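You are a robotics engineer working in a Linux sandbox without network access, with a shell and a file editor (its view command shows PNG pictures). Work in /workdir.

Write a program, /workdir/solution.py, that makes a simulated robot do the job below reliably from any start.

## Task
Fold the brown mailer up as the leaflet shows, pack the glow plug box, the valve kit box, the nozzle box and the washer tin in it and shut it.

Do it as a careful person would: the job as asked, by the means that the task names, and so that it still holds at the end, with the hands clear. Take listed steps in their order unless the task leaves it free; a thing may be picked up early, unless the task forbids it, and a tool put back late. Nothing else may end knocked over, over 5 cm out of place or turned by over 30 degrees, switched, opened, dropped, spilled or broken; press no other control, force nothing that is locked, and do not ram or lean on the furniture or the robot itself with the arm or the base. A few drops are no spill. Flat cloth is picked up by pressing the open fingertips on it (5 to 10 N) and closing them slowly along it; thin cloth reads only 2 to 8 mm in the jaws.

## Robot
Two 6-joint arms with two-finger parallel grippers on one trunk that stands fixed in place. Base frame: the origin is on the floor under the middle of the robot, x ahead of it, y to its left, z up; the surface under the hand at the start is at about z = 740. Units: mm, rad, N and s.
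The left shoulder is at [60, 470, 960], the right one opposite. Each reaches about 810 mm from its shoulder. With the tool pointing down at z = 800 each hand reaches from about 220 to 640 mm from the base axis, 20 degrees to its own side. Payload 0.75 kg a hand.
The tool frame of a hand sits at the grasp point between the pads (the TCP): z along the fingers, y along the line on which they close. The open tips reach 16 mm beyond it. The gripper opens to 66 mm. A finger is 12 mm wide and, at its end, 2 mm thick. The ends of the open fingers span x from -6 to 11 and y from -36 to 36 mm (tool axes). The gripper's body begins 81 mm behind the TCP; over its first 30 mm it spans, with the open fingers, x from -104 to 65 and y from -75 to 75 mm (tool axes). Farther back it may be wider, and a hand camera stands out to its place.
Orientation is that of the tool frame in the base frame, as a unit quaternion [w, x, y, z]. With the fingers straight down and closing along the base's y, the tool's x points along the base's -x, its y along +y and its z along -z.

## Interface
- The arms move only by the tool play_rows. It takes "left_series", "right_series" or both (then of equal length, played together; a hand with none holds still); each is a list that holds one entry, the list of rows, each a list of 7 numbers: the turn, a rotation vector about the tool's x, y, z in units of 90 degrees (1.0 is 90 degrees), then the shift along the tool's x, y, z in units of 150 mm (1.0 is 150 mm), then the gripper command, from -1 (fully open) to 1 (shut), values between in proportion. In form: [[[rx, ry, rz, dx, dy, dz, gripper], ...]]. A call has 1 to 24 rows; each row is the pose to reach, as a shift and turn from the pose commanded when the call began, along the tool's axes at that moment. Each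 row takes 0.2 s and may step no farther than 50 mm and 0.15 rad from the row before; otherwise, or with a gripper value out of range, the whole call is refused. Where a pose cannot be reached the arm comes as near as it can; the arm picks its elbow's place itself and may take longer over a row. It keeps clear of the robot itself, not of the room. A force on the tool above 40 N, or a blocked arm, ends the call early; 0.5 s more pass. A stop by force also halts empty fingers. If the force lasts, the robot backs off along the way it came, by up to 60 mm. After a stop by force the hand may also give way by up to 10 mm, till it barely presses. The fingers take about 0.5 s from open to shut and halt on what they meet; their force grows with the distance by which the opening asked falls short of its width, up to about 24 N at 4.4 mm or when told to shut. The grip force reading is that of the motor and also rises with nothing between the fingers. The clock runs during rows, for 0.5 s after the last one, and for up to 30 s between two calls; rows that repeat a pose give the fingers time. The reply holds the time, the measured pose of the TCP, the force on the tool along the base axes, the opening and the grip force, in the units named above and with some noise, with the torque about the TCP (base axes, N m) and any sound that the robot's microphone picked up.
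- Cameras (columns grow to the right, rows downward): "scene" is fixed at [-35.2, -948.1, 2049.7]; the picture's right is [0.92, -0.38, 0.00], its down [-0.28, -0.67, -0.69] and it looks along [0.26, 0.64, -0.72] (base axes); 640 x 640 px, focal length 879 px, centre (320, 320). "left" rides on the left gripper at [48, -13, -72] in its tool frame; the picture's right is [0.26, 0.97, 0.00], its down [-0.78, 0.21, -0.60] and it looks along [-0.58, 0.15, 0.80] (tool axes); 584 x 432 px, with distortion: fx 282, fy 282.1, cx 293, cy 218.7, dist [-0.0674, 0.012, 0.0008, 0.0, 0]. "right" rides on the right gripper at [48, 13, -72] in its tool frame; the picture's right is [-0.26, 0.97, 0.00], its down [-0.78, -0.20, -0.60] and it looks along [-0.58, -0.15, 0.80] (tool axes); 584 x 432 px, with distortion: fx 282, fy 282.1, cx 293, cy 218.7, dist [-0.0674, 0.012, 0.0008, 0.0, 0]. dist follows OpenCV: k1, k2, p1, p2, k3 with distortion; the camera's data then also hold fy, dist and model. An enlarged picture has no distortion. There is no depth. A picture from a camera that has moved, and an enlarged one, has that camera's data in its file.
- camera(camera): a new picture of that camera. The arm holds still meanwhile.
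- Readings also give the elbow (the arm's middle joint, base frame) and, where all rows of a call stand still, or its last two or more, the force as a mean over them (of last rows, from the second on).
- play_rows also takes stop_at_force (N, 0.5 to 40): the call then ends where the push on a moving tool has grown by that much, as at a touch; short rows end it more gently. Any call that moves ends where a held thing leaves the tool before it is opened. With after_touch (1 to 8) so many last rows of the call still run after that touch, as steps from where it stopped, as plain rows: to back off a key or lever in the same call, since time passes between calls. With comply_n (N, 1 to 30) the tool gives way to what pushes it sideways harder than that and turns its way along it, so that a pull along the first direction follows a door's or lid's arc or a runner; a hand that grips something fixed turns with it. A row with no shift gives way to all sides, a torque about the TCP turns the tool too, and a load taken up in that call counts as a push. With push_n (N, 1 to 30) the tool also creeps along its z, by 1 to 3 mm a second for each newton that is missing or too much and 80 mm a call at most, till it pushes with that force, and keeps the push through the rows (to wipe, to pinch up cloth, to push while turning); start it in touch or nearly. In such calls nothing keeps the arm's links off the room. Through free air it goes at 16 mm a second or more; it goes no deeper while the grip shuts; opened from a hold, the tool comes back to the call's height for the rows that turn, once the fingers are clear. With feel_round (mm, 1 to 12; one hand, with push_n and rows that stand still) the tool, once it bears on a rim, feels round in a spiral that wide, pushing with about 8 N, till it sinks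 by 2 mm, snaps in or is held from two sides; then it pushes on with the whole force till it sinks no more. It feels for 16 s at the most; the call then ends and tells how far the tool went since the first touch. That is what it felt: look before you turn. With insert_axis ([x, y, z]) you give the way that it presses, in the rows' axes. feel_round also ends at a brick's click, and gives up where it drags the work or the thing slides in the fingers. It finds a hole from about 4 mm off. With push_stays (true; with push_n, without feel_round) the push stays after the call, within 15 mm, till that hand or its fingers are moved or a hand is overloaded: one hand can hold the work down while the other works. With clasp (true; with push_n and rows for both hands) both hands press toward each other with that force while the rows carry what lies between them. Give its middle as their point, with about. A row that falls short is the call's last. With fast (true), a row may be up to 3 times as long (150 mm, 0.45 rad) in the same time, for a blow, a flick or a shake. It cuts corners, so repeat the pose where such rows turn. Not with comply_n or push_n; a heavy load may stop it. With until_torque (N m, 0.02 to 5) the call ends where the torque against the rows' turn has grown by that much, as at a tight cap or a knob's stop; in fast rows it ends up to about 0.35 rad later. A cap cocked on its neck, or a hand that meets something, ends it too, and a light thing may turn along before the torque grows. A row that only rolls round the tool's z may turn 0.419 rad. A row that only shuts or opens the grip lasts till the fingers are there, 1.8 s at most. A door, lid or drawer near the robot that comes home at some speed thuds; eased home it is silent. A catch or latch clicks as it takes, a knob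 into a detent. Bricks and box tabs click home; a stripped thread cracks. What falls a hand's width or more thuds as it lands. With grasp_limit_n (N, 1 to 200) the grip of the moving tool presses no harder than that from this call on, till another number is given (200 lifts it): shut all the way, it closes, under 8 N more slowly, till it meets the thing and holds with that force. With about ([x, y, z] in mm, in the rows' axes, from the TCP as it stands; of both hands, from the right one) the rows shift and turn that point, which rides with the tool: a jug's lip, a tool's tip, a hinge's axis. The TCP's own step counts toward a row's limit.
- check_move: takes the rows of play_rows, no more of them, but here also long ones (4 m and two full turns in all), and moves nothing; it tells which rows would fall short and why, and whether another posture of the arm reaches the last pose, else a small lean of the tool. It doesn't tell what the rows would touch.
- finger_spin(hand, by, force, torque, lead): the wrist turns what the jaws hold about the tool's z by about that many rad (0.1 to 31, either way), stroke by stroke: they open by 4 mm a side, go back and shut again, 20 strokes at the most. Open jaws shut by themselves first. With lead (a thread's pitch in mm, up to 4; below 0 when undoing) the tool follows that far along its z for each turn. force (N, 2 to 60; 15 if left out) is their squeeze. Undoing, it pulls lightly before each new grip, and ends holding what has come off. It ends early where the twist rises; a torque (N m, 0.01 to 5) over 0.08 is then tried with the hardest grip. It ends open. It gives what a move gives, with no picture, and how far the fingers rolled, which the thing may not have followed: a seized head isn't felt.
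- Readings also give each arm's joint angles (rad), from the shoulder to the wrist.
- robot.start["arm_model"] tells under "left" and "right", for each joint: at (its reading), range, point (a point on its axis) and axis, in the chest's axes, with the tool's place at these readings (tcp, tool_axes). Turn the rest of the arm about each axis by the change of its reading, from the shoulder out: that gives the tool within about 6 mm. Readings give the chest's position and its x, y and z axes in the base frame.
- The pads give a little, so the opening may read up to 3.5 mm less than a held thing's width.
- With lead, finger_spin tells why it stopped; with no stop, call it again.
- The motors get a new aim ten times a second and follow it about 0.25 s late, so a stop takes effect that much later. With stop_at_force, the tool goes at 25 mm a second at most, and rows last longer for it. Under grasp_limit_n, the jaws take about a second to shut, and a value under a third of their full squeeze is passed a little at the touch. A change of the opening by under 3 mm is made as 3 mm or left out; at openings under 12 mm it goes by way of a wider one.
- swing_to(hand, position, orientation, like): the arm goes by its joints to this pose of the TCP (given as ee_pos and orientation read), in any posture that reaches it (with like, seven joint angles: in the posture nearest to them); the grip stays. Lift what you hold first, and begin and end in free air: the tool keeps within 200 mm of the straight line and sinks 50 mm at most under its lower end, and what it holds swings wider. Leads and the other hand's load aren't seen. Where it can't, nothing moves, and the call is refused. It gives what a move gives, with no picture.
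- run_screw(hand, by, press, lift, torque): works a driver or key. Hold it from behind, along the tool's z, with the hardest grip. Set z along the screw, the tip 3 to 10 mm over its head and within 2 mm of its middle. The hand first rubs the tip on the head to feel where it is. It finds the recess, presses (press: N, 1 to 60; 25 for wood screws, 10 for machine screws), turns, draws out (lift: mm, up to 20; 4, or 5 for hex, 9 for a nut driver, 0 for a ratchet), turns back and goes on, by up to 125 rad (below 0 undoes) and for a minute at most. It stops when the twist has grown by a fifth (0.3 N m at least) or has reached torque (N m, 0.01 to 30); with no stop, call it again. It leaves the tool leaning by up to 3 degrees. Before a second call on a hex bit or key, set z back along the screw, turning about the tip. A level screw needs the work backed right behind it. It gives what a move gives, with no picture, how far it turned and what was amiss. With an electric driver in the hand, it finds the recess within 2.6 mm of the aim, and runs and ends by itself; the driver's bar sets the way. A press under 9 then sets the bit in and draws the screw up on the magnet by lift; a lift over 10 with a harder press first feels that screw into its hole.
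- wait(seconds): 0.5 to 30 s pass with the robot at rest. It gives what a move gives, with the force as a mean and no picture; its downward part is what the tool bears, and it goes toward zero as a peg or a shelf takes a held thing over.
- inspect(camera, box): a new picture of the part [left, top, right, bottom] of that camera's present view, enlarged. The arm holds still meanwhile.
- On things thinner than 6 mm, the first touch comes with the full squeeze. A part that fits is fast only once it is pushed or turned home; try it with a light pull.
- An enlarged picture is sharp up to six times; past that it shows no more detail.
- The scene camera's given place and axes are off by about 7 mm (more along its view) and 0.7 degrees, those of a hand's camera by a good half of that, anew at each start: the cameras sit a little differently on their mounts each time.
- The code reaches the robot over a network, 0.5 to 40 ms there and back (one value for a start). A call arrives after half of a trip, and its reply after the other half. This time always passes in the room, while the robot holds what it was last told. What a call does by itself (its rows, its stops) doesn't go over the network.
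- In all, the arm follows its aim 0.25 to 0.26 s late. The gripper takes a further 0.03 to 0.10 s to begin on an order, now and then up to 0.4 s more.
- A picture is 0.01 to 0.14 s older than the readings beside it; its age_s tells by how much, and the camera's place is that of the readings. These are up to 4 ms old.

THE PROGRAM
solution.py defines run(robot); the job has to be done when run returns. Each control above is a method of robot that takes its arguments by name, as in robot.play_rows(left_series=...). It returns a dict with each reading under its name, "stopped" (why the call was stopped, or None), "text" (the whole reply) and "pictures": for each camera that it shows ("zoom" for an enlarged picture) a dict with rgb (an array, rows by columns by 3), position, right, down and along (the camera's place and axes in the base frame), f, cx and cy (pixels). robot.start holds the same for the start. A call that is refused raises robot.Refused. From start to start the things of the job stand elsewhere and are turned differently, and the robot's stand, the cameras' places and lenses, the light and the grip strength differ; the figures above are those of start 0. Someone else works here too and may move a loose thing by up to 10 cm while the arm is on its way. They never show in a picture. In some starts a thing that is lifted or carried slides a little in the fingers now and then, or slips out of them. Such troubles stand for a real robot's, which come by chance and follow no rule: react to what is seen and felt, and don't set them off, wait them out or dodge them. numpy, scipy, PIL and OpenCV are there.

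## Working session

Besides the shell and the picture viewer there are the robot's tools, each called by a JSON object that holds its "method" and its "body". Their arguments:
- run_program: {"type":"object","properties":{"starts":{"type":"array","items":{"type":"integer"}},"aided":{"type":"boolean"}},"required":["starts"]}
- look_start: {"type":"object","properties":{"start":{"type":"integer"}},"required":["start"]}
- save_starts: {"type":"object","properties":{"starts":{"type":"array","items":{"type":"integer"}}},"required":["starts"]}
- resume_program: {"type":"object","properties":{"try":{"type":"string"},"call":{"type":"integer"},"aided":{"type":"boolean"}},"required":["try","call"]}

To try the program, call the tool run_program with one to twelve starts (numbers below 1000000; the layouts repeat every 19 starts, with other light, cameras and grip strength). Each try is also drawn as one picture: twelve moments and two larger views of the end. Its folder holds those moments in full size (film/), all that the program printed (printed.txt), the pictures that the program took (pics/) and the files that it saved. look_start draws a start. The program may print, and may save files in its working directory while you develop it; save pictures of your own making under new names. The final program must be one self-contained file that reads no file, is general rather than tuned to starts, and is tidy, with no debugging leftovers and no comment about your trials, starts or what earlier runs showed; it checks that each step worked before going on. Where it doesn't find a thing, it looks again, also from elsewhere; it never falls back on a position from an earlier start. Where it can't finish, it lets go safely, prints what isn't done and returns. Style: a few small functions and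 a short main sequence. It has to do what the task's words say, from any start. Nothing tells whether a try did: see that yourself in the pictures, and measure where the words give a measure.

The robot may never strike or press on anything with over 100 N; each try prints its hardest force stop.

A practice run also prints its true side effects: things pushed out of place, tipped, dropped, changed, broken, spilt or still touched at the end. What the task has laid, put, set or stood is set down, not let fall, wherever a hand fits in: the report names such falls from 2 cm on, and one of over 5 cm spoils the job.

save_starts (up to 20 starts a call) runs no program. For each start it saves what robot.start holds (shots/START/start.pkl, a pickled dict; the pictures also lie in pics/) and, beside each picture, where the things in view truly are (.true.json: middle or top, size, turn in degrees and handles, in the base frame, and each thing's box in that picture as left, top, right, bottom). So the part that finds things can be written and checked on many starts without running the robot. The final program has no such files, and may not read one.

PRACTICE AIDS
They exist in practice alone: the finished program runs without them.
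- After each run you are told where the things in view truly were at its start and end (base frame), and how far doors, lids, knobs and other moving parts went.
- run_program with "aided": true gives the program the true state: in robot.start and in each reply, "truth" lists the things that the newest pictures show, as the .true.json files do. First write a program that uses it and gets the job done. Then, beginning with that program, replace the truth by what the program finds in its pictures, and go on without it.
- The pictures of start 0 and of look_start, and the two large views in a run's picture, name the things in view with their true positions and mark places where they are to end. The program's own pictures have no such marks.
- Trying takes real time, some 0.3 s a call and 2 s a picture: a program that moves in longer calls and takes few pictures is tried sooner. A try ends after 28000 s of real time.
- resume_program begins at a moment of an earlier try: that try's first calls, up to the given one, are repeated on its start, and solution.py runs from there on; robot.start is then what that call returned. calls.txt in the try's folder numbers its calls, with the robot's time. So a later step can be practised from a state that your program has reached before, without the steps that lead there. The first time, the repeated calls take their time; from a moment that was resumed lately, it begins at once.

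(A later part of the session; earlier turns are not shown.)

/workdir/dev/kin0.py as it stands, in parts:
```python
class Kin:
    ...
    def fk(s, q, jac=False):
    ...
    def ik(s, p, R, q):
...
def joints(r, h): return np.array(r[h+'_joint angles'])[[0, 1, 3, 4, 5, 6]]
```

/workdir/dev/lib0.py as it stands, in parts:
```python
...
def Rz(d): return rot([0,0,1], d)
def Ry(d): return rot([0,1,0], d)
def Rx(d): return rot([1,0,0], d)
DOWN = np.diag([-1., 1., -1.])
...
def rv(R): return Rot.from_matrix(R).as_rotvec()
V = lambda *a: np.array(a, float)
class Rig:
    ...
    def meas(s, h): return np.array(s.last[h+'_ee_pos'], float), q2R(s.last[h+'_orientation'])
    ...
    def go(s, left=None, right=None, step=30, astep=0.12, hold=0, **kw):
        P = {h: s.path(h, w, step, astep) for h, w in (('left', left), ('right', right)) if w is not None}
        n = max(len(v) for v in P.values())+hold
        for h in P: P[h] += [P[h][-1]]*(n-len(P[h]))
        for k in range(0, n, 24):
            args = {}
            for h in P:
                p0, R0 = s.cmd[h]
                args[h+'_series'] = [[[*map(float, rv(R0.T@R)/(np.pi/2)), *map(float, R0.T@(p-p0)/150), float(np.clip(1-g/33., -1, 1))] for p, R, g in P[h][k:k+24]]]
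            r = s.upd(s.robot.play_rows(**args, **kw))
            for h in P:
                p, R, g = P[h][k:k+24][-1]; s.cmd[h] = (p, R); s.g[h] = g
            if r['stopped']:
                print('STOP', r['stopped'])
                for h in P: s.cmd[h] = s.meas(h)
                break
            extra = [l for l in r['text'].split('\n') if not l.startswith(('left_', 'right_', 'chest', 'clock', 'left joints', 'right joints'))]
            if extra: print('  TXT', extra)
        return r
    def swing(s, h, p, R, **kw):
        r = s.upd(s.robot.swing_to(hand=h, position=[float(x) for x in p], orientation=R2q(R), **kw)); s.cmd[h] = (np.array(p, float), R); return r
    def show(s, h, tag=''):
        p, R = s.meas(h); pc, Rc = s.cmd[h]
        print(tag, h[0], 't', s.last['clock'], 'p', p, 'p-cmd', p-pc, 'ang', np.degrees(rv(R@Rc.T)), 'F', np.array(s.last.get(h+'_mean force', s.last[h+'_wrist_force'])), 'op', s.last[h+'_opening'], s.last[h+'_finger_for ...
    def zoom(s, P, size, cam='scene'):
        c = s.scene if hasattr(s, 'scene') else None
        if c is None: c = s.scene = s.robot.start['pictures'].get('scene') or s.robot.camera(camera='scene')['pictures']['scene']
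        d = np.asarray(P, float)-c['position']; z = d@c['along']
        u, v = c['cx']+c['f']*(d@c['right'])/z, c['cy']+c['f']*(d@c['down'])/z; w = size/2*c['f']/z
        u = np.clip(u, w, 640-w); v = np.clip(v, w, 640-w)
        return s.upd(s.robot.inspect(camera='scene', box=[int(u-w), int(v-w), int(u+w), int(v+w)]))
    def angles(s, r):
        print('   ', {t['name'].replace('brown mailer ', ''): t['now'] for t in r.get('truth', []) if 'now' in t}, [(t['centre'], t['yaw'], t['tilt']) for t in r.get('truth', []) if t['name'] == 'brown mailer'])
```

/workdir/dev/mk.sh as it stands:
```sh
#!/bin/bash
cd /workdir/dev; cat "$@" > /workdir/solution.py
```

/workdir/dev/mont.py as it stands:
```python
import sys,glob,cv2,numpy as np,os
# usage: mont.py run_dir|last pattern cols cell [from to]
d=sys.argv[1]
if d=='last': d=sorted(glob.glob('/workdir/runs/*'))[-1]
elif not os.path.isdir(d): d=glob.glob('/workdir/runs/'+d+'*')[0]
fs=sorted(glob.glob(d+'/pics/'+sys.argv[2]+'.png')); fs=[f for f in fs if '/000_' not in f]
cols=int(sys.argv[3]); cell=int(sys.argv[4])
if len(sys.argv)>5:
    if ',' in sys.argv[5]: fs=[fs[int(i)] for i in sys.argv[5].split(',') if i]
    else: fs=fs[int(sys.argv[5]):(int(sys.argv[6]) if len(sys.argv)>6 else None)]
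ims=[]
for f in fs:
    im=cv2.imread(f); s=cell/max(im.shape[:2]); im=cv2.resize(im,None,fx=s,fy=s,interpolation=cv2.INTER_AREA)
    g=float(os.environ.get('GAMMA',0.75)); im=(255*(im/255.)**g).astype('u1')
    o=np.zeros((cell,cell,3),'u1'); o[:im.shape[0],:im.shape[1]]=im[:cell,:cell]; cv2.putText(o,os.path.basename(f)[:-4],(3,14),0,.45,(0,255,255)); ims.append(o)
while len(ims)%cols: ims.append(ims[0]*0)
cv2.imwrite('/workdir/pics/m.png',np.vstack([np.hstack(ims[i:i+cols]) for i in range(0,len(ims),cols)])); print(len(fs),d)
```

```bash
cd /workdir/dev; cat > a2.py <<'EOF'
exec(open('lib0.py').read()); exec(open('kin0.py').read())
np.set_printoptions(precision=2)
D=pickle.load(open('/workdir/runs/004_start5/log.pkl','rb')); st=D['start']
for h in ('left','right'):
    K=Kin(st['arm_model'][h],np.array(st['chest position']))
    rows=[];qp=None
    for n,l in enumerate(D['log']):
        if l['h']!=h: continue
        r=l['r']; q=joints(r,h); p,R,J,A,P=K.fk(q,True)
        qc,e=K.ik(*l['cmd'],q)
        if len(l['path'])>1: qb,_=K.ik(*l['path'][-2][:2],qc)
        else: qb=qp
        qp=qc
        tau=J.T@np.r_[r.get(h+'_mean force',r[h+'_wrist_force']),np.array(r[h+'_torque'])*1000]/1000
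        if 'out of reach' in r['text']: print('break at',n); break
        lev=lambda X:np.array([np.cross(A[i],X-P[i])[2]/1000 for i in range(6)])
        rows.append((q-qc,qc-qb,tau,np.c_[lev(P[2]),lev(P[4]),lev(p),lev(p+R[:,0]*100)-lev(p)],q))
        if len(rows)<25 and h=='left': print(n,np.round((q-qc)*1000).astype(int),np.round((qc-qb)*1000).astype(int),tau)
    dq,mv,tau,lev,Q=[np.array(x) for x in zip(*rows)]
    for j in range(6):
        cols=[[],[0,1,2,3],[1,2,3],[2,3],[2,3],[3]][j]
        A=np.c_[np.ones(len(dq)),tau[:,j],lev[:,j,cols]]
        c=np.linalg.lstsq(A,dq[:,j]*1000,rcond=None)[0]
        print(j,len(dq),'dq mrad rng',np.percentile(dq[:,j]*1000,[0,10,50,90,100]),'~[1,tau,lever]',c,'res %.2f'%np.std(dq[:,j]*1000-A@c))
EOF
python3 a2.py
```

```text
0 [-6 22  9  5 -6  6] [ 13  -6  42 -40 -33 -87] [ 0.44 -1.17 -2.22 -0.15 -1.66  0.1 ]
1 [ -5  35   8   3 -11  -7] [  3 -13  18   2  16  20] [ 1.14 -0.53 -3.39 -0.21 -3.31 -0.1 ]
2 [-3 20 12  6  0 -4] [14 15 -9 -8 17 -4] [-1.08  1.68  2.9   0.31  1.92 -0.09]
3 [ -8  38  -5   4   7 -14] [ 13 -25  40  -8 -58 121] [-0.06 -0.35 -3.4  -0.21 -2.55 -0.14]
4 [ 3 20 11 -2  2 -5] [ 45  18 -25   3  -4  55] [-0.02  1.51  2.62 -0.01  1.46 -0.09]
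5 [ 2 12 14  0  2  0] [ -22  130 -232   -1  187   -2] [ 0.09  1.33  3.52 -0.04  2.61 -0.09]
6 [ 6 31 -1  1  0 10] [ -10  -32   53  -20  -23 -112] [ 0.4  -0.   -2.73  0.11 -1.78  0.16]
7 [-2  6 19 -2 -5  5] [  7  29 -36  10   8 -39] [-0.25  0.68  2.56  0.15  1.39  0.09]
8 [-3 11 -2  2  3  4] [  7  -5  19  24  -4 -71] [-0.1  -0.8  -0.93 -0.12 -0.16  0.08]
9 [ 0  8  0 -2  2  4] [ -62   10   31   31 -125 -115] [ 0.37 -1.02 -1.37  0.06 -0.44  0.03]
10 [ 4  6 17  0 -2 -5] [ -4  10 -48  26  52  26] [ 0.1   0.53  2.75  0.    1.48 -0.09]
11 [-1  7 14  1  3  3] [ 23  67 -67 -53  55  17] [-0.51  0.71  2.74 -0.07  1.6  -0.1 ]
12 [-2  1 32  1 -9 -7] [   8   55 -108   -1   59  114] [-0.87  1.48  3.61 -0.05  3.09 -0.13]
13 [-3 25  7  6  3 -3] [ 24 -27  86 -46 -76   7] [ 0.45 -1.32 -2.99 -0.18 -2.42 -0.06]
14 [ 7  5 23  5 -3  9] [-12  39 -70 -16  36 -32] [-0.83  1.71  3.89  0.36  3.33  0.15]
15 [ 5 30  8 -8 -3 11] [ -39  -65   92  146  -72 -113] [-0.19 -0.07 -3.04  0.14 -2.11  0.06]
16 [ 5 36  1 -2  3  8] [ -11  -23    9  103    4 -147] [-0.09  0.4  -2.44  0.35 -1.83  0.14]
17 [ 5 31  5 -8  3  8] [-10 -28  62  32 -51  -9] [-0.05  0.15 -2.98  0.25 -1.92  0.02]
18 [-6 33  2  5 -1  5] [  9 -15  48 -50 -41 -69] [ 0.63  0.13 -2.89 -0.01 -2.09  0.16]
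19 [-6 11 11  0  3  4] [  5  22 -76  29  50 -70] [-0.69  0.65  2.65  0.24  1.63  0.09]
20 [ 4 19 -5  4  6  1] [-31  -8  52 -42 -47   2] [ 0.33 -1.   -1.49 -0.11 -0.58 -0.01]
21 [-5 10 15  2  0 -9] [  3   5 -12  23  -5 111] [-0.26  1.11  3.47 -0.11  2.45 -0.1 ]
22 [-3 35  4  0  0 -1] [  5 -26  51   4 -75   0] [-0.02 -0.39 -3.17 -0.28 -2.49 -0.16]
23 [-4 22 13  2  3 -6] [ 13  13 -15 -25  24  13] [-0.35  1.36  2.29 -0.01  1.26 -0.11]
break at 83
0 83 dq mrad rng [-7.97 -4.87  0.15  5.71  8.38] ~[1,tau,lever] [0.49 1.54] res 4.19
1 83 dq mrad rng [-12.1    6.25  19.96  36.39  43.19] ~[1,tau,lever] [ -12.1    -5.77  -56.78   87.33 -119.95   87.21] res 11.30
2 83 dq mrad rng [-9.49 -3.2   8.99 20.12 62.66] ~[1,tau,lever] [  -5.16    2.6  -102.22   42.2   -27.25] res 7.93
3 83 dq mrad rng [-9.8  -4.69  0.83  5.71  8.34] ~[1,tau,lever] [ -0.89  -3.03 -80.69  10.03] res 2.69
4 83 dq mrad rng [-26.32  -5.69   1.29   7.1   15.33] ~[1,tau,lever] [ -0.61  -0.6  -70.46  10.47] res 5.67
5 83 dq mrad rng [-16.62  -8.91   2.02   9.14  18.62] ~[1,tau,lever] [ 0.33 57.9  28.12] res 4.66
break at 109
0 1 dq mrad rng [-12.66 -12.66 -12.66 -12.66 -12.66] ~[1,tau,lever] [-9.78 -5.3 ] res 0.00
1 1 dq mrad rng [29.95 29.95 29.95 29.95 29.95] ~[1,tau,lever] [ 15.13 -10.12  -3.85  -7.67  -6.8    1.36] res 0.00
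2 1 dq mrad rng [-8.52 -8.52 -8.52 -8.52 -8.52] ~[1,tau,lever] [-0.73  2.37  0.18  0.14 -0.07] res 0.00
3 1 dq mrad rng [0.46 0.46 0.46 0.46 0.46] ~[1,tau,lever] [ 0.33 -0.21 -0.04 -0.  ] res 0.00
4 1 dq mrad rng [3.36 3.36 3.36 3.36 3.36] ~[1,tau,lever] [ 0.58 -1.27  0.06  0.04] res 0.00
5 1 dq mrad rng [6.93 6.93 6.93 6.93 6.93] ~[1,tau,lever] [ 6.7   1.17 -0.43] res 0.00
```

```bash
cd /workdir/dev; cat > a3.py <<'EOF'
exec(open('lib0.py').read()); exec(open('kin0.py').read())
from scipy.optimize import least_squares
np.set_printoptions(precision=2)
D=pickle.load(open('/workdir/runs/004_start5/log.pkl','rb')); st=D['start']
h='left'
K=Kin(st['arm_model'][h],np.array(st['chest position']))
S=[]
for n,l in enumerate(D['log'][:83]):
    r=l['r']; q=joints(r,h); p,R,J,A,P=K.fk(q,True)
    qs=[];qq=q
    for pp,RR,_ in l['path'][::-1]:
        qq,e=K.ik(pp,RR,qq); qs.append(qq)
    lev=lambda X:np.array([np.cross(A[i],X-P[i])[2]/1000 for i in range(6)])
    S.append((q,np.array(qs[::-1]),np.c_[lev(P[2]),lev(P[4]),lev(p)-lev(P[4]),lev(p+R[:,0]*100)-lev(p)],l['pic'] is None))
for j in range(6):
    cols=[[],[0,1,2],[1,2],[2,3],[2,3],[3]][j]
    def res(x):
        o=[]
        for a,b in zip(S[:-1],S[1:]):
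            sag=(x[0]+b[2][j,cols]@x[3:])/1000; q=a[0][j]; f=(x[1]+x[2]*abs(sag)*1000)/1000
            for c in b[1][:,j]: q=np.clip(q,c+sag-f,c+sag+f)
            o.append((b[0][j]-q)*1000)
        return np.array(o)
    s=least_squares(res,np.r_[0,8,0,np.zeros(len(cols))],loss='soft_l1')
    sm=np.array([b[3] for b in S[1:]]); e=res(s.x)
    print(j,s.x,'res big %.2f small %.2f'%(e[~sm].std(),e[sm].std()), 'mad',np.median(abs(e)).round(2))
    print(np.round(e[:40]).astype(int))
EOF
python3 a3.py
```

```text
0 [0.69 3.84 0.32] res big 2.00 small 1.82 mad 0.93
[-2  0 -5  6 -3  1  0  0 -5  0  2  2  0  2  0  1  1 -2 -2  0 -1  1 -1  2  1 -1 -1  0 -2 -1 -1  0  1  0  0  0  0  0 -2 -1]
1 [  1.77  -2.8    0.76  -3.18 -38.1    3.9 ] res big 5.39 small 2.50 mad 0.95
[ 0  0  3  0  4  2 -1  0  1 -1  0 -8 -2 -4 -3  3 -1  0  0  0  1 -1  0 -1 -3  2  0  0  0  0  0  0  0  0  3 -4  0  0  0  3]
2 [ -5.79  12.57  -0.6  -54.8    1.27] res big 10.98 small 5.34 mad 2.85
[ 4 -4 -9 -6 -3 -2  3 -3  0  1 -2 15  3  7  6 -2  3  0 -5 -6 -2  0 -3  3  1 -4  6 -1 -2 -3  6 -6  6  0 -7  5 -4 -1 -1  0]
3 [ -0.59   1.49   0.08 -61.25   7.5 ] res big 2.45 small 2.21 mad 1.2
[ 0  0  2 -3  1 -2 -2  2  0  2 -1 -4  1 -1 -5  2 -4  1  0  0  2  0 -1  0 -5  1  0 -2  3  1 -1  3  5  0 -2  4 -1  0  0 -1]
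4 [  1.39   0.39   0.67 -23.78  -9.27] res big 6.83 small 4.88 mad 2.83
[ -9   2   3  -2   2  -1  -4   3  -1  -2   3 -10  -1  -3 -10   2  -3  -2   3   5  -1  -1   3  -3   1  -1  -7   2   3   6  -5   2  -4   0   1  -4   5   3  -2   2]
5 [ 0.13  5.05  1.58 30.68] res big 3.97 small 3.98 mad 2.65
[ 0  0 -8  1  2  5  0 -2 -1  1  9 -1  3  2  3  0  0 -1 -1 -2 -4  4 -1  3  9  3 -3  1 -5  3  5 -4 -3 -5  7 -6 -2 -3  1 -1]
```

```bash
cd /workdir/dev; cat >> lib0.py <<'EOF'
    def reach(s, h, p, R, g=None, n=3, step=30):
        "go so that the measured pose is p, R"
        off = getattr(s, 'off', {}); s.off = off
        dp, dR = off.get(h, (V(0, 0, 10), np.eye(3)))
        for i in range(n):
            s.go(**{h: [(p+dp, dR@R, g)]}, step=step, hold=1)
            pm, Rm = s.meas(h); e = p-pm
            if np.linalg.norm(e) < 1.5: break
            if i < n-1:
                dp = dp+.8*e; dR = Rot.from_rotvec(.8*rv(R@Rm.T)).as_matrix()@dR
        off[h] = (dp, dR)
    def rel(s, h, d, **kw): return s.go(**{h: [(s.cmd[h][0]+np.asarray(d, float), None)]}, **kw)
    def frame(s):
        t = s.truth['brown mailer']; s.M = V(*t['centre'][:2], 740); s.RM = Rz(t['yaw']+90)
    def W(s, x, y, z): return s.M+s.RM@V(x, y, z)
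    def tip(s, h, side):
        p, R = s.meas(h); return s.RM.T@(p+R@V(0, side*(s.last[h+'_opening']/2+1), 15)-s.M)
EOF
cat > e3.py <<'EOF'
def run(robot):
    g = Rig(robot); g.frame()
    Rr = g.RM@Rx(35)@DOWN
    g.swing('left', g.W(0, 260, 150), g.RM@Rx(-55)@DOWN)
    g.swing('right', g.W(0, -20, 120), Rr)
    g.reach('right', g.W(0, 20, 20)-Rr[:, 2]*15, Rr, 0)
    g.rel('right', [0, 0, -32], step=6); g.show('right')
    R = g.RM@Rx(-55)@DOWN; T = R@V(0, 34, 15)
    g.reach('left', g.W(0, 232, 15)-T, R, 66); print(g.tip('left', 1))
    for i in range(5):
        g.rel('left', [0, 0, -5], step=6, hold=2); g.show('left'); print(g.tip('left', 1))
    robot.camera(camera='left')
    for i in range(8):
        g.rel('left', g.RM@V(0, -5, 0), step=3, hold=2); g.show('left'); print(g.tip('left', 1))
        if i in (3, 5, 7): g.angles(g.zoom(g.W(0, 170, 20), 200))
    robot.camera(camera='left')
    for i in range(8):
        g.rel('left', g.RM@V(0, -1, 5), step=3, hold=2); g.show('left'); print(g.tip('left', 1))
        if i in (3, 5, 7): g.angles(g.zoom(g.W(0, 170, 20), 200))
    robot.camera(camera='left')
EOF
./mk.sh lib0.py kin0.py e3.py
```

```text
(no output)
```

{"method": "run_program", "body": {"starts": [5], "aided": true}}

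```text
start 5: the program ran to its end; ended at 39 s after 39 calls; force stops 3, the hardest at 48 N; side effects: mailer is still touched; picture: runs/005_start5/film.png
truly, at the start (base frame, mm): brown mailer middle [372.0, 10.0, 741.0], turned -89.0 degrees; glow plug box middle [288.0, -296.0, 762.0], turned 87.0 degrees; brown mailer inside top [376.0, 10.0, 743.0], turned -89.0 degrees; valve kit box middle [348.0, -333.0, 761.0], turned 87.0 degrees; nozzle box middle [462.0, -354.0, 762.0], turned 81.0 degrees; washer tin middle [422.0, -269.0, 761.0], turned 84.0 degrees; brown mailer front wall middle [290.0, 8.0, 741.0], turned to 0.0 degrees (shut 90.0, open 0.0); brown mailer right front ear middle [293.0, -105.0, 741.0], turned to -0.0 degrees (shut 90.0, open 0.0); spares board middle [379.0, -306.0, 746.0], turned 84.0 degrees; blue cloth middle [291.0, -491.0, 758.0], its own corners [[414.0, -477.0, 751.0], [360.0, -548.0, 741.0], [197.0, -462.0, 741.0], [310.0, -402.0, 748.0]], 26% lying open; brown mailer right outer wall middle [375.0, -113.0, 741.0], turned to -0.0 degrees (shut 90.0, open 0.0); brown mailer left front ear middle [289.0, 122.0, 741.0], turned to -0.0 degrees (shut 90.0, open 0.0); brown mailer right wall top middle [375.0, -145.0, 741.0], turned to 0.0 degrees (shut 90.0, open 0.0); brown mailer left outer wall middle [370.0, 132.0, 741.0], turned to -0.0 degrees (shut 90.0, open 0.0); brown mailer back wall middle [456.0, 11.0, 741.0], turned to -0.0 degrees (shut 90.0, open 0.0); brown mailer right inner wall middle [376.0, -177.0, 741.0], turned to 0.0 degrees (shut 90.0, open 0.0)
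truly, at the end (base frame, mm): brown mailer middle [376.0, 17.0, 741.0], turned -89.0 degrees; glow plug box middle [288.0, -296.0, 762.0], turned 87.0 degrees; brown mailer inside top [380.0, 17.0, 743.0], turned -89.0 degrees; valve kit box middle [348.0, -333.0, 761.0], turned 87.0 degrees; nozzle box middle [462.0, -354.0, 762.0], turned 81.0 degrees; washer tin middle [422.0, -269.0, 761.0], turned 84.0 degrees; brown mailer back wall middle [460.0, 18.0, 741.0], turned to -0.0 degrees (shut 90.0, open 0.0); brown mailer front wall middle [294.0, 16.0, 742.0], turned to 0.0 degrees (shut 90.0, open 0.0); brown mailer left inner wall middle [374.0, 204.0, 742.0], turned to -0.0 degrees (shut 90.0, open 0.0); brown mailer left wall top middle [375.0, 172.0, 742.0], turned to -0.0 degrees (shut 90.0, open 0.0); brown mailer left outer wall middle [375.0, 140.0, 742.0], turned to 0.0 degrees (shut 90.0, open 0.0); brown mailer left back ear middle [457.0, 132.0, 742.0], turned to 0.0 degrees (shut 90.0, open 0.0); brown mailer left front ear middle [293.0, 130.0, 742.0], turned to 0.0 degrees (shut 90.0, open 0.0); brown mailer right outer wall middle [378.0, -105.0, 742.0], turned to 0.0 degrees (shut 90.0, open 0.0); brown mailer right back ear middle [459.0, -95.0, 742.0], turned to 0.0 degrees (shut 90.0, open 0.0); brown mailer lid middle [541.0, 19.0, 741.0], turned to 0.0 degrees (shut 90.0, open 0.0)
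truly, parts that move: brown mailer front wall turns from 90 (shut) to 0 (open) degrees: 0 at the start, 0 to 0 on the way, 0 at the end; brown mailer right front ear turns from 90 (shut) to 0 (open) degrees: -0 at the start, -0 to -0 on the way, 0 at the end; brown mailer right outer wall turns from 90 (shut) to 0 (open) degrees: -0 at the start, -0 to -0 on the way, 0 at the end; brown mailer left front ear turns from 90 (shut) to 0 (open) degrees: -0 at the start, -0 to -0 on the way, 0 at the end; brown mailer right wall top turns from 90 (shut) to 0 (open) degrees: 0 at the start, 0 to 0 on the way, 0 at the end; brown mailer left outer wall turns from 90 (shut) to 0 (open) degrees: -0 at the start, -0 to -0 on the way, 0 at the end; brown mailer back wall turns from 90 (shut) to 0 (open) degrees: -0 at the start, -0 to -0 on the way, -0 at the end; brown mailer right inner wall turns from 90 (shut) to 0 (open) degrees: 0 at the start, 0 to 0 on the way, 0 at the end
1 -0.5  1.1] F [-4.7  6.3 11.7] op 64.5 0.1
[ 22.1 188.7  41.5]
    {'left inner wall': -0.0, 'left wall top': -0.0, 'back wall': -0.0, 'front wall': 0.0, 'left outer wall': 0.0, 'left back ear': 0.0, 'left front ear': 0.0, 'right outer wall': 0.0, 'right back ear': 0.0, 'right front ear': 0.0} [([376.0, 17.0, 741.0], -89.0, 0)]
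  TXT ['stops so far: 3, the hardest at 48 N']
 l t 30.0 p [389.3 194.5 817.4] p-cmd [ 7.3  6.8 -0.5] ang [ 0.2 -0.3  1.3] F [0.5 4.3 4.8] op 64.8 0.0
[ 22.3 188.5  41.1]
  TXT ['stops so far: 3, the hardest at 48 N']
 l t 31.3 p [384.1 190.  816.9] p-cmd [ 2.1  3.3 -6. ] ang [0.7 0.1 0.5] F [ 3.7 -0.7 -4.3] op 65.4 0.0
[ 16.8 184.4  40.3]
  TXT ['stops so far: 3, the hardest at 48 N']
 l t 32.6 p [383.7 188.8 820.1] p-cmd [ 1.6  3.1 -7.8] ang [0.8 0.3 0.4] F [ 4.1 -1.1 -6.2] op 65.7 0.0
[ 16.3 183.4  43.4]
  TXT ['stops so far: 3, the hardest at 48 N']
 l t 33.9 p [384.4 187.8 824.8] p-cmd [ 2.3  3.1 -8.1] ang [0.7 0.2 0.4] F [ 4.8 -0.9 -6.6] op 65.7 0.1
[ 17.  182.3  48.1]
    {'back wall': -0.0, 'left inner wall': -0.0, 'front wall': 0.0, 'left wall top': -0.0, 'left outer wall': 0.0, 'left back ear': 0.0, 'left front ear': 0.0, 'right outer wall': 0.0, 'right back ear': 0.0, 'right front ear': 0.0} [([376.0, 17.0, 741.0], -89.0, 0)]
  TXT ['stops so far: 3, the hardest at 48 N']
 l t 35.2 p [384.1 186.6 830. ] p-cmd [ 2.   2.9 -7.9] ang [0.8 0.2 0.4] F [ 4.6 -0.8 -6.2] op 65.7 0.0
[ 16.7 181.2  53.3]
  TXT ['stops so far: 3, the hardest at 48 N']
 l t 36.5 p [384.  185.4 835.1] p-cmd [ 1.9  2.7 -7.8] ang [0.8 0.2 0.4] F [ 4.8 -1.3 -6.4] op 65.7 0.1
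[ 16.6 180.   58.4]
    {'back wall': -0.0, 'front wall': 0.0, 'left inner wall': -0.0, 'left wall top': -0.0, 'left outer wall': 0.0, 'left back ear': 0.0, 'left front ear': 0.0, 'right outer wall': 0.0, 'right back ear': 0.0, 'right front ear': 0.0} [([376.0, 17.0, 741.0], -89.0, 0)]
  TXT ['stops so far: 3, the hardest at 48 N']
 l t 37.9 p [383.5 184.3 840.8] p-cmd [ 1.4  2.6 -7.1] ang [0.8 0.3 0.3] F [ 4.9 -1.4 -6.1] op 65.7 0.0
[ 16.  178.9  64.1]
  TXT ['stops so far: 3, the hardest at 48 N']
 l t 39.2 p [382.9 183.1 845.4] p-cmd [ 0.8  2.4 -7.5] ang [0.8 0.3 0.4] F [ 4.3 -0.4 -5.9] op 65.7 0.0
[ 15.4 177.7  68.7]
    {'back wall': -0.0, 'front wall': 0.0, 'left inner wall': -0.0, 'left wall top': -0.0, 'left outer wall': 0.0, 'left back ear': 0.0, 'left front ear': 0.0, 'right outer wall': 0.0, 'right back ear': 0.0, 'right front ear': 0.0} [([376.0, 17.0, 741.0], -89.0, 0)]
```

```bash
cd /workdir; grep -v TXT runs/005_start5/printed.txt | head -24 | cut -c1-200; python3 dev/mont.py last '*' 3 400 0 3
```

```text
 r t 9.1 p [375.1  28.6 755.1] p-cmd [-0.6 -0.9  3.9] ang [-0.   0.6 -0.2] F [-6.  -8.9 14.5] op 0.0 25.7
STOP stopped in row 2 (left hand): the force on the tool passed its limit at 45 N (the readings are from after the stop); the commanded pose is now the measured one
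STOP stopped in row 3 (left hand): the force on the tool passed its limit at 48 N (the readings are from after the stop); the commanded pose is now the measured one
[ 10.9 225.4  39.9]
 l t 13.6 p [378.6 230.  816.1] p-cmd [ 0.9 -0.1  4.9] ang [ 0.  -0.3  0.2] F [-1.4  1.3 10.5] op 64.8 0.1
[ 11.9 225.2  39.9]
 l t 14.7 p [380.  229.7 816.1] p-cmd [ 2.3 -0.4  9.9] ang [-0.6 -0.5  0.5] F [-4.8  3.9 19.7] op 63.9 0.1
[ 13.4 224.3  40.2]
 l t 15.8 p [381.  229.7 816.3] p-cmd [ 3.3 -0.4 15.1] ang [-1.1 -0.6  0.8] F [-7.2  6.1 28.4] op 63.0 0.0
[ 14.4 223.7  40.8]
STOP stopped in row 3 (left hand): the force on the tool passed its limit at 40 N (the readings are from after the stop); the commanded pose is now the measured one
 l t 17.0 p [381.3 228.7 817.9] p-cmd [0. 0. 0.] ang [0. 0. 0.] F [-12.6   7.4  35.7] op 65.1 0.0
[ 14.8 222.7  41.4]
 l t 18.1 p [381.2 229.2 817.8] p-cmd [-0.1  0.5  4.9] ang [0.2 0.2 0. ] F [-4.9  2.3 11.9] op 64.5 0.0
[ 14.6 223.1  41.6]
 l t 19.4 p [383.1 227.6 817.7] p-cmd [1.7 3.9 4.8] ang [-0.   0.1  0.6] F [-7.3  5.2 12.1] op 64.5 0.0
[ 16.5 221.4  41.5]
 l t 20.7 p [384.9 224.3 817.8] p-cmd [3.4 5.6 4.9] ang [-0.   0.   0.8] F [-6.3  5.8 11.8] op 64.5 0.1
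[ 18.2 218.1  41.6]
 l t 22.0 p [385.8 219.4 818. ] p-cmd [4.2 5.7 5.1] ang [-0.  -0.1  1. ] F [-5.7  6.  12.9] op 64.5 0.0
[ 19.1 213.2  41.8]
 l t 23.4 p [386.5 215.2 817.7] p-cmd [4.9 6.5 4.8] ang [-0.  -0.2  0.9] F [-5.9  6.1 12.6] op 64.5 0.0
[ 19.8 209.   41.5]
    {'left inner wall': -0.0, 'back wall': -0.0, 'front wall': 0.0, 'left wall top': -0.0, 'left outer wall': 0.0, 'left back ear': 0.0, 'left front ear': 0.0, 'right outer wall': 0.0, 'right back ear
3 /workdir/runs/005_start5
```

View /workdir/runs/005_start5/film.png

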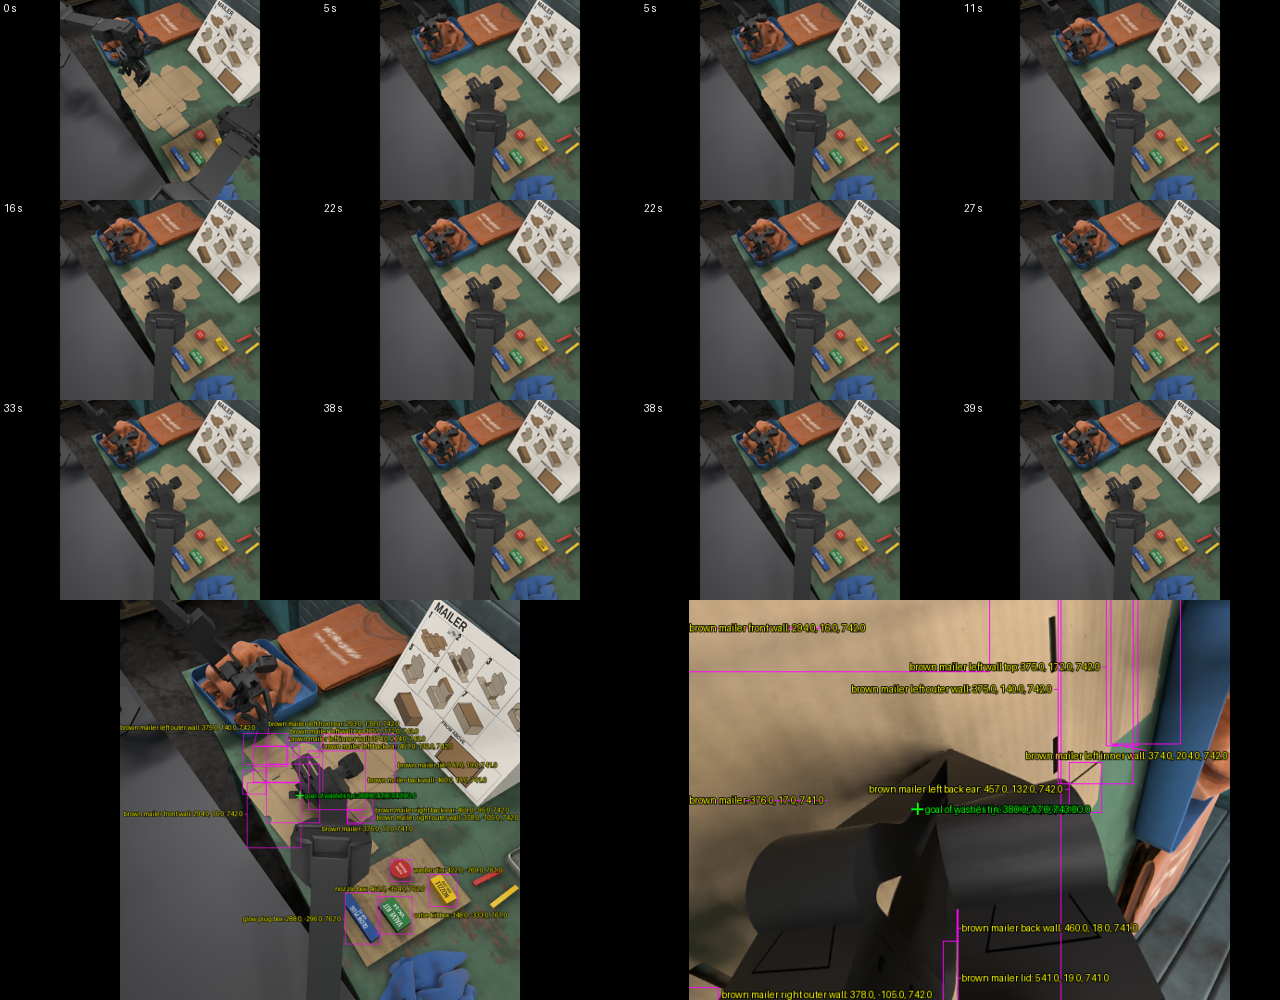

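```bash
cd /workdir/dev; sed -i "s/'left joints', 'right joints'/'left joints', 'right joints', 'stops so far'/" lib0.py
cat > e4.py <<'EOF'
def run(robot):
    g = Rig(robot); g.frame()
    Rr = g.RM@Rx(40)@DOWN
    R = g.RM@Ry(-20)@Rz(90)@DOWN; T = R@V(0, 34, 15)
    g.swing('left', g.W(-100, 120, 170), R)
    g.swing('right', g.W(0, -80, 120), Rr)
    g.reach('right', g.W(-10, -55, 20)-Rr[:, 2]*15, Rr, 0)
    g.rel('right', [0, 0, -32], step=6); g.show('right')
    g.reach('left', g.W(-122, 45, 12)-T, R, 66); print(g.tip('left', 1))
    for i in range(4):
        g.rel('left', [0, 0, -5], step=6, hold=2); print(g.tip('left', 1), end=''); g.show('left')
    g.angles(robot.camera(camera='left'))
    for i in range(5):
        g.rel('left', g.RM@V(5, 0, 0), step=3, hold=2); print(g.tip('left', 1), end=''); g.show('left')
    g.angles(robot.camera(camera='left'))
    for i in range(9):
        g.rel('left', g.RM@V(1, 0, 5), step=3, hold=2); print(g.tip('left', 1), end=''); g.show('left')
        if i in (2, 4, 6, 8): g.angles(robot.camera(camera='left'))
    g.angles(robot.camera(camera='right'))
    g.rel('left', g.RM@V(-40, 0, 0)); g.angles(robot.camera(camera='left'))
EOF
./mk.sh lib0.py kin0.py e4.py
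```

```text
(no output)
```

{"method": "run_program", "body": {"starts": [16], "aided": true}}

```text
start 16: the program ran to its end; ended at 35 s after 36 calls; force stops 0; side effects: mailer is still touched; picture: runs/006_start16/film.png
truly, at the start (base frame, mm): brown mailer middle [375.0, 136.0, 741.0], turned -88.0 degrees; glow plug box middle [531.0, -235.0, 762.0], turned -81.0 degrees; brown mailer inside top [379.0, 136.0, 743.0], turned -88.0 degrees; valve kit box middle [465.0, -211.0, 761.0], turned -81.0 degrees; nozzle box middle [348.0, -215.0, 762.0], turned -87.0 degrees; washer tin middle [406.0, -289.0, 761.0], turned -84.0 degrees; spares board middle [440.0, -244.0, 746.0], turned -84.0 degrees; brown mailer right inner wall middle [382.0, -51.0, 741.0], turned to 0.0 degrees (shut 90.0, open 0.0); blue cloth middle [380.0, -432.0, 758.0], its own corners [[497.0, -393.0, 751.0], [459.0, -474.0, 741.0], [282.0, -423.0, 741.0], [380.0, -341.0, 748.0]], 26% lying open; brown mailer right wall top middle [381.0, -19.0, 741.0], turned to 0.0 degrees (shut 90.0, open 0.0); brown mailer right outer wall middle [380.0, 13.0, 741.0], turned to -0.0 degrees (shut 90.0, open 0.0); brown mailer right front ear middle [298.0, 19.0, 741.0], turned to -0.0 degrees (shut 90.0, open 0.0); brown mailer front wall middle [292.0, 132.0, 741.0], turned to 0.0 degrees (shut 90.0, open 0.0); brown mailer right back ear middle [461.0, 25.0, 741.0], turned to 0.0 degrees (shut 90.0, open 0.0); red peg middle [630.0, -276.0, 746.0], turned 0.0 degrees; yellow peg middle [634.0, -326.0, 746.0], turned 9.0 degrees
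truly, at the end (base frame, mm): brown mailer middle [379.0, 145.0, 741.0], turned -88.0 degrees; glow plug box middle [531.0, -235.0, 762.0], turned -81.0 degrees; brown mailer inside top [383.0, 145.0, 743.0], turned -88.0 degrees; valve kit box middle [465.0, -211.0, 761.0], turned -81.0 degrees; nozzle box middle [348.0, -215.0, 762.0], turned -87.0 degrees; washer tin middle [406.0, -289.0, 761.0], turned -84.0 degrees; brown mailer right outer wall middle [383.0, 22.0, 742.0], turned to 0.0 degrees (shut 90.0, open 0.0); brown mailer right front ear middle [301.0, 28.0, 742.0], turned to 0.0 degrees (shut 90.0, open 0.0); brown mailer front wall middle [297.0, 142.0, 742.0], turned to 0.0 degrees (shut 90.0, open 0.0); brown mailer right wall top middle [384.0, -10.0, 742.0], turned to -0.0 degrees (shut 90.0, open 0.0); brown mailer right back ear middle [464.0, 34.0, 742.0], turned to 0.0 degrees (shut 90.0, open 0.0); brown mailer back wall middle [462.0, 147.0, 742.0], turned to 0.0 degrees (shut 90.0, open 0.0); brown mailer right inner wall middle [385.0, -42.0, 742.0], turned to -0.0 degrees (shut 90.0, open 0.0); brown mailer left front ear middle [294.0, 256.0, 742.0], turned to 0.0 degrees (shut 90.0, open 0.0); brown mailer left outer wall middle [375.0, 267.0, 742.0], turned to 0.0 degrees (shut 90.0, open 0.0); brown mailer left wall top middle [374.0, 299.0, 742.0], turned to -0.0 degrees (shut 90.0, open 0.0)
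truly, parts that move: brown mailer right inner wall turns from 90 (shut) to 0 (open) degrees: 0 at the start, 0 to 0 on the way, -0 at the end; brown mailer right wall top turns from 90 (shut) to 0 (open) degrees: 0 at the start, 0 to 0 on the way, -0 at the end; brown mailer right outer wall turns from 90 (shut) to 0 (open) degrees: -0 at the start, -0 to -0 on the way, 0 at the end; brown mailer right front ear turns from 90 (shut) to 0 (open) degrees: -0 at the start, -0 to -0 on the way, 0 at the end; brown mailer front wall turns from 90 (shut) to 0 (open) degrees: 0 at the start, 0 to 0 on the way, 0 at the end; brown mailer right back ear turns from 90 (shut) to 0 (open) degrees: 0 at the start, 0 to 0 on the way, 0 at the end; brown mailer left front ear turns from 90 (shut) to 0 (open) degrees: -0 at the start, -0 to -0 on the way, 0 at the end; brown mailer left outer wall turns from 90 (shut) to 0 (open) degrees: -0 at the start, -0 to -0 on the way, 0 at the end
0 0.1
    {'right outer wall': 0.0, 'right front ear': 0.0, 'left front ear': 0.0, 'front wall': 0.0, 'right wall top': -0.0, 'right back ear': 0.0, 'back wall': 0.0, 'left outer wall': 0.0, 'right inner wall': -0.0, 'left wall top': -0.0, 'left inner wall': -0.0} [([379.0, 145.0, 741.0], -88.0, 0)]
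[-96.5  72.   56. ] l t 27.5 p [304.3 204.7 820.2] p-cmd [ -8.9  80.5 116.1] ang [ 3.9  5.1 -4.6] F [-1.3  0.1 -5.4] op 66.0 0.0
[-94.6  71.6  61.4] l t 28.8 p [306.2 204.4 825.5] p-cmd [ -8.   80.2 116.4] ang [ 3.8  5.1 -4.6] F [-0.8  0.  -5.4] op 66.0 0.0
    {'right outer wall': 0.0, 'right front ear': 0.0, 'front wall': 0.0, 'right wall top': -0.0, 'left front ear': 0.0, 'right back ear': 0.0, 'back wall': 0.0, 'right inner wall': -0.0, 'left outer wall': 0.0, 'left wall top': -0.0, 'left inner wall': -0.0} [([379.0, 145.0, 741.0], -88.0, 0)]
[-93.1  70.3  66. ] l t 30.2 p [307.7 203.1 830.2] p-cmd [ -7.5  78.8 116.1] ang [ 3.9  5.1 -4.6] F [-1.1 -0.2 -5.5] op 66.0 0.1
[-92.1  70.6  70.7] l t 31.5 p [308.8 203.5 834.8] p-cmd [ -7.4  79.2 115.7] ang [ 3.8  5.1 -4.6] F [-1.  -0.1 -5.5] op 66.0 0.1
    {'right outer wall': 0.0, 'right front ear': 0.0, 'front wall': 0.0, 'right wall top': -0.0, 'right back ear': 0.0, 'left front ear': 0.0, 'back wall': 0.0, 'right inner wall': -0.0, 'left outer wall': 0.0, 'left wall top': -0.0, 'left inner wall': -0.0} [([379.0, 145.0, 741.0], -88.0, 0)]
[-91.3  70.8  75.2] l t 32.9 p [309.5 203.7 839.4] p-cmd [ -7.7  79.4 115.3] ang [ 3.9  5.1 -4.6] F [-1.   0.1 -5.2] op 66.0 0.0
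[-88.7  69.8  80.8] l t 34.2 p [312.2 202.8 844.9] p-cmd [ -6.   78.4 115.8] ang [ 3.8  5.1 -4.6] F [-0.7 -0.7 -5.5] op 66.0 0.1
    {'right outer wall': 0.0, 'right front ear': 0.0, 'front wall': 0.0, 'right wall top': -0.0, 'right back ear': 0.0, 'back wall': 0.0, 'left front ear': 0.0, 'right inner wall': -0.0, 'left outer wall': 0.0, 'left wall top': -0.0, 'left inner wall': -0.0} [([379.0, 145.0, 741.0], -88.0, 0)]
    {'right outer wall': 0.0, 'right front ear': 0.0, 'front wall': 0.0, 'right wall top': -0.0, 'right back ear': 0.0, 'back wall': 0.0, 'left front ear': 0.0, 'right inner wall': -0.0, 'left outer wall': 0.0, 'left wall top': -0.0} [([379.0, 145.0, 741.0], -88.0, 0)]
    {'right outer wall': 0.0, 'right front ear': 0.0, 'front wall': 0.0, 'right wall top': -0.0, 'right back ear': 0.0, 'back wall': 0.0, 'right inner wall': -0.0, 'left front ear': 0.0, 'left outer wall': 0.0, 'left wall top': -0.0} [([379.0, 145.0, 741.0], -88.0, 0)]
```

```bash
cd /workdir; cut -c1-170 runs/006*/printed.txt; python3 dev/mont.py last '*' 4 360
```

```text
 r t 8.7 p [371.5  80.2 762.7] p-cmd [ 2.9  0.5 10.9] ang [ 1.   0.5 -0.6] F [ -6.  -11.3  17.4] op 0.0 22.0
  TXT ['left hand out of reach, approached as far as the arm can: row 4 (row 4: joint 6 at its end (1 is at the shoulder); short by 30.0 mm and 0.017 rad)']
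  TXT ['left hand out of reach, approached as far as the arm can: row 1 (row 1: joint 6 at its end (1 is at the shoulder); short by 20.0 mm and 0.017 rad)']
  TXT ['left hand out of reach, approached as far as the arm can: row 1 (row 1: joint 6 at its end (1 is at the shoulder); short by 17.0 mm and 0.017 rad)']
[-124.3   73.9   57.9]
[-124.    73.9   53.6] l t 12.6 p [276.2 204.8 818.3] p-cmd [ -8.   81.6 119.2] ang [ 3.8  3.9 -6.4] F [-0.4  3.8  4.2] op 66.0 0.0
[-123.6   73.    49.8] l t 13.7 p [276.6 203.7 814.6] p-cmd [ -7.6  80.5 120.5] ang [ 3.7  3.8 -7.1] F [0.8 2.5 5.2] op 66.0 0.0
[-123.1   72.3   45.9] l t 14.8 p [277.2 203.  810.6] p-cmd [ -7.   79.8 121.5] ang [ 3.6  3.9 -7.3] F [1.3 1.6 5. ] op 66.0 0.1
  TXT ['left hand out of reach, approached as far as the arm can: row 1 (row 1: joint 6 at its end (1 is at the shoulder); short by 7.0 mm and 0.017 rad)']
[-123.1   72.3   45.9] l t 15.6 p [277.2 203.  810.6] p-cmd [ -7.   79.8 126.5] ang [ 3.6  3.9 -7.3] F [1.  1.5 5. ] op 66.0 0.1
    {'right outer wall': 0.0, 'right front ear': 0.0, 'front wall': 0.0, 'left front ear': 0.0, 'right wall top': -0.0, 'right back ear': 0.0, 'back wall': 0.0, 'right in
[-119.7   73.9   44. ] l t 16.9 p [280.6 205.  808.6] p-cmd [ -8.6  81.7 124.5] ang [ 3.7  4.1 -6.4] F [-1.5  4.6  3.4] op 66.0 0.0
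[-115.    73.2   45.2] l t 18.2 p [285.5 205.4 809.7] p-cmd [ -8.7  81.9 125.6] ang [ 3.2  4.4 -5. ] F [-3.4  5.   2.6] op 66.0 0.1
[-109.7   71.7   44.5] l t 19.5 p [290.8 204.4 809. ] p-cmd [ -8.4  80.7 124.9] ang [ 2.9  4.4 -4.5] F [-3.7  3.9  1.4] op 66.0 0.2
[-105.3   71.3   44.4] l t 20.9 p [295.3 204.1 808.8] p-cmd [ -8.9  80.2 124.7] ang [ 3.   4.5 -4.5] F [-4.4  4.7  1.2] op 66.0 0.0
[-100.2   70.8   43.5] l t 22.2 p [300.4 203.8 807.9] p-cmd [ -8.8  79.8 123.8] ang [ 3.   4.5 -4.5] F [-4.1  4.7  1.6] op 66.0 0.0
    {'right outer wall': 0.0, 'right front ear': 0.0, 'left front ear': 0.0, 'front wall': 0.0, 'right wall top': -0.0, 'right back ear': 0.0, 'back wall': 0.0, 'left out
[-100.    72.5   44.2] l t 23.5 p [300.7 205.3 808.5] p-cmd [ -9.5  81.2 119.4] ang [ 3.5  4.8 -4.6] F [-2.3  1.8 -2.7] op 66.0 0.1
[-99.5  73.   46.4] l t 24.9 p [301.2 205.7 810.6] p-cmd [-10.   81.6 116.5] ang [ 3.9  5.1 -4.4] F [-0.9  0.2 -5.5] op 66.0 0.1
[-98.   72.4  50.7] l t 26.2 p [302.8 205.  814.9] p-cmd [ -9.4  80.9 115.8] ang [ 3.9  5.1 -4.6] F [-0.9  0.4 -5.1] op 66.0 0.1
    {'right outer wall': 0.0, 'right front ear': 0.0, 'left front ear': 0.0, 'front wall': 0.0, 'right wall top': -0.0, 'right back ear': 0.0, 'back wall': 0.0, 'left out
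[-96.5  72.   56. ] l t 27.5 p [304.3 204.7 820.2] p-cmd [ -8.9  80.5 116.1] ang [ 3.9  5.1 -4.6] F [-1.3  0.1 -5.4] op 66.0 0.0
[-94.6  71.6  61.4] l t 28.8 p [306.2 204.4 825.5] p-cmd [ -8.   80.2 116.4] ang [ 3.8  5.1 -4.6] F [-0.8  0.  -5.4] op 66.0 0.0
    {'right outer wall': 0.0, 'right front ear': 0.0, 'front wall': 0.0, 'right wall top': -0.0, 'left front ear': 0.0, 'right back ear': 0.0, 'back wall': 0.0, 'right in
[-93.1  70.3  66. ] l t 30.2 p [307.7 203.1 830.2] p-cmd [ -7.5  78.8 116.1] ang [ 3.9  5.1 -4.6] F [-1.1 -0.2 -5.5] op 66.0 0.1
[-92.1  70.6  70.7] l t 31.5 p [308.8 203.5 834.8] p-cmd [ -7.4  79.2 115.7] ang [ 3.8  5.1 -4.6] F [-1.  -0.1 -5.5] op 66.0 0.1
    {'right outer wall': 0.0, 'right front ear': 0.0, 'front wall': 0.0, 'right wall top': -0.0, 'right back ear': 0.0, 'left front ear': 0.0, 'back wall': 0.0, 'right in
[-91.3  70.8  75.2] l t 32.9 p [309.5 203.7 839.4] p-cmd [ -7.7  79.4 115.3] ang [ 3.9  5.1 -4.6] F [-1.   0.1 -5.2] op 66.0 0.0
[-88.7  69.8  80.8] l t 34.2 p [312.2 202.8 844.9] p-cmd [ -6.   78.4 115.8] ang [ 3.8  5.1 -4.6] F [-0.7 -0.7 -5.5] op 66.0 0.1
    {'right outer wall': 0.0, 'right front ear': 0.0, 'front wall': 0.0, 'right wall top': -0.0, 'right back ear': 0.0, 'back wall': 0.0, 'left front ear': 0.0, 'right in
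    {'right outer wall': 0.0, 'right front ear': 0.0, 'front wall': 0.0, 'right wall top': -0.0, 'right back ear': 0.0, 'back wall': 0.0, 'left front ear': 0.0, 'right in
    {'right outer wall': 0.0, 'right front ear': 0.0, 'front wall': 0.0, 'right wall top': -0.0, 'right back ear': 0.0, 'back wall': 0.0, 'right inner wall': -0.0, 'left 
8 /workdir/runs/006_start16
```

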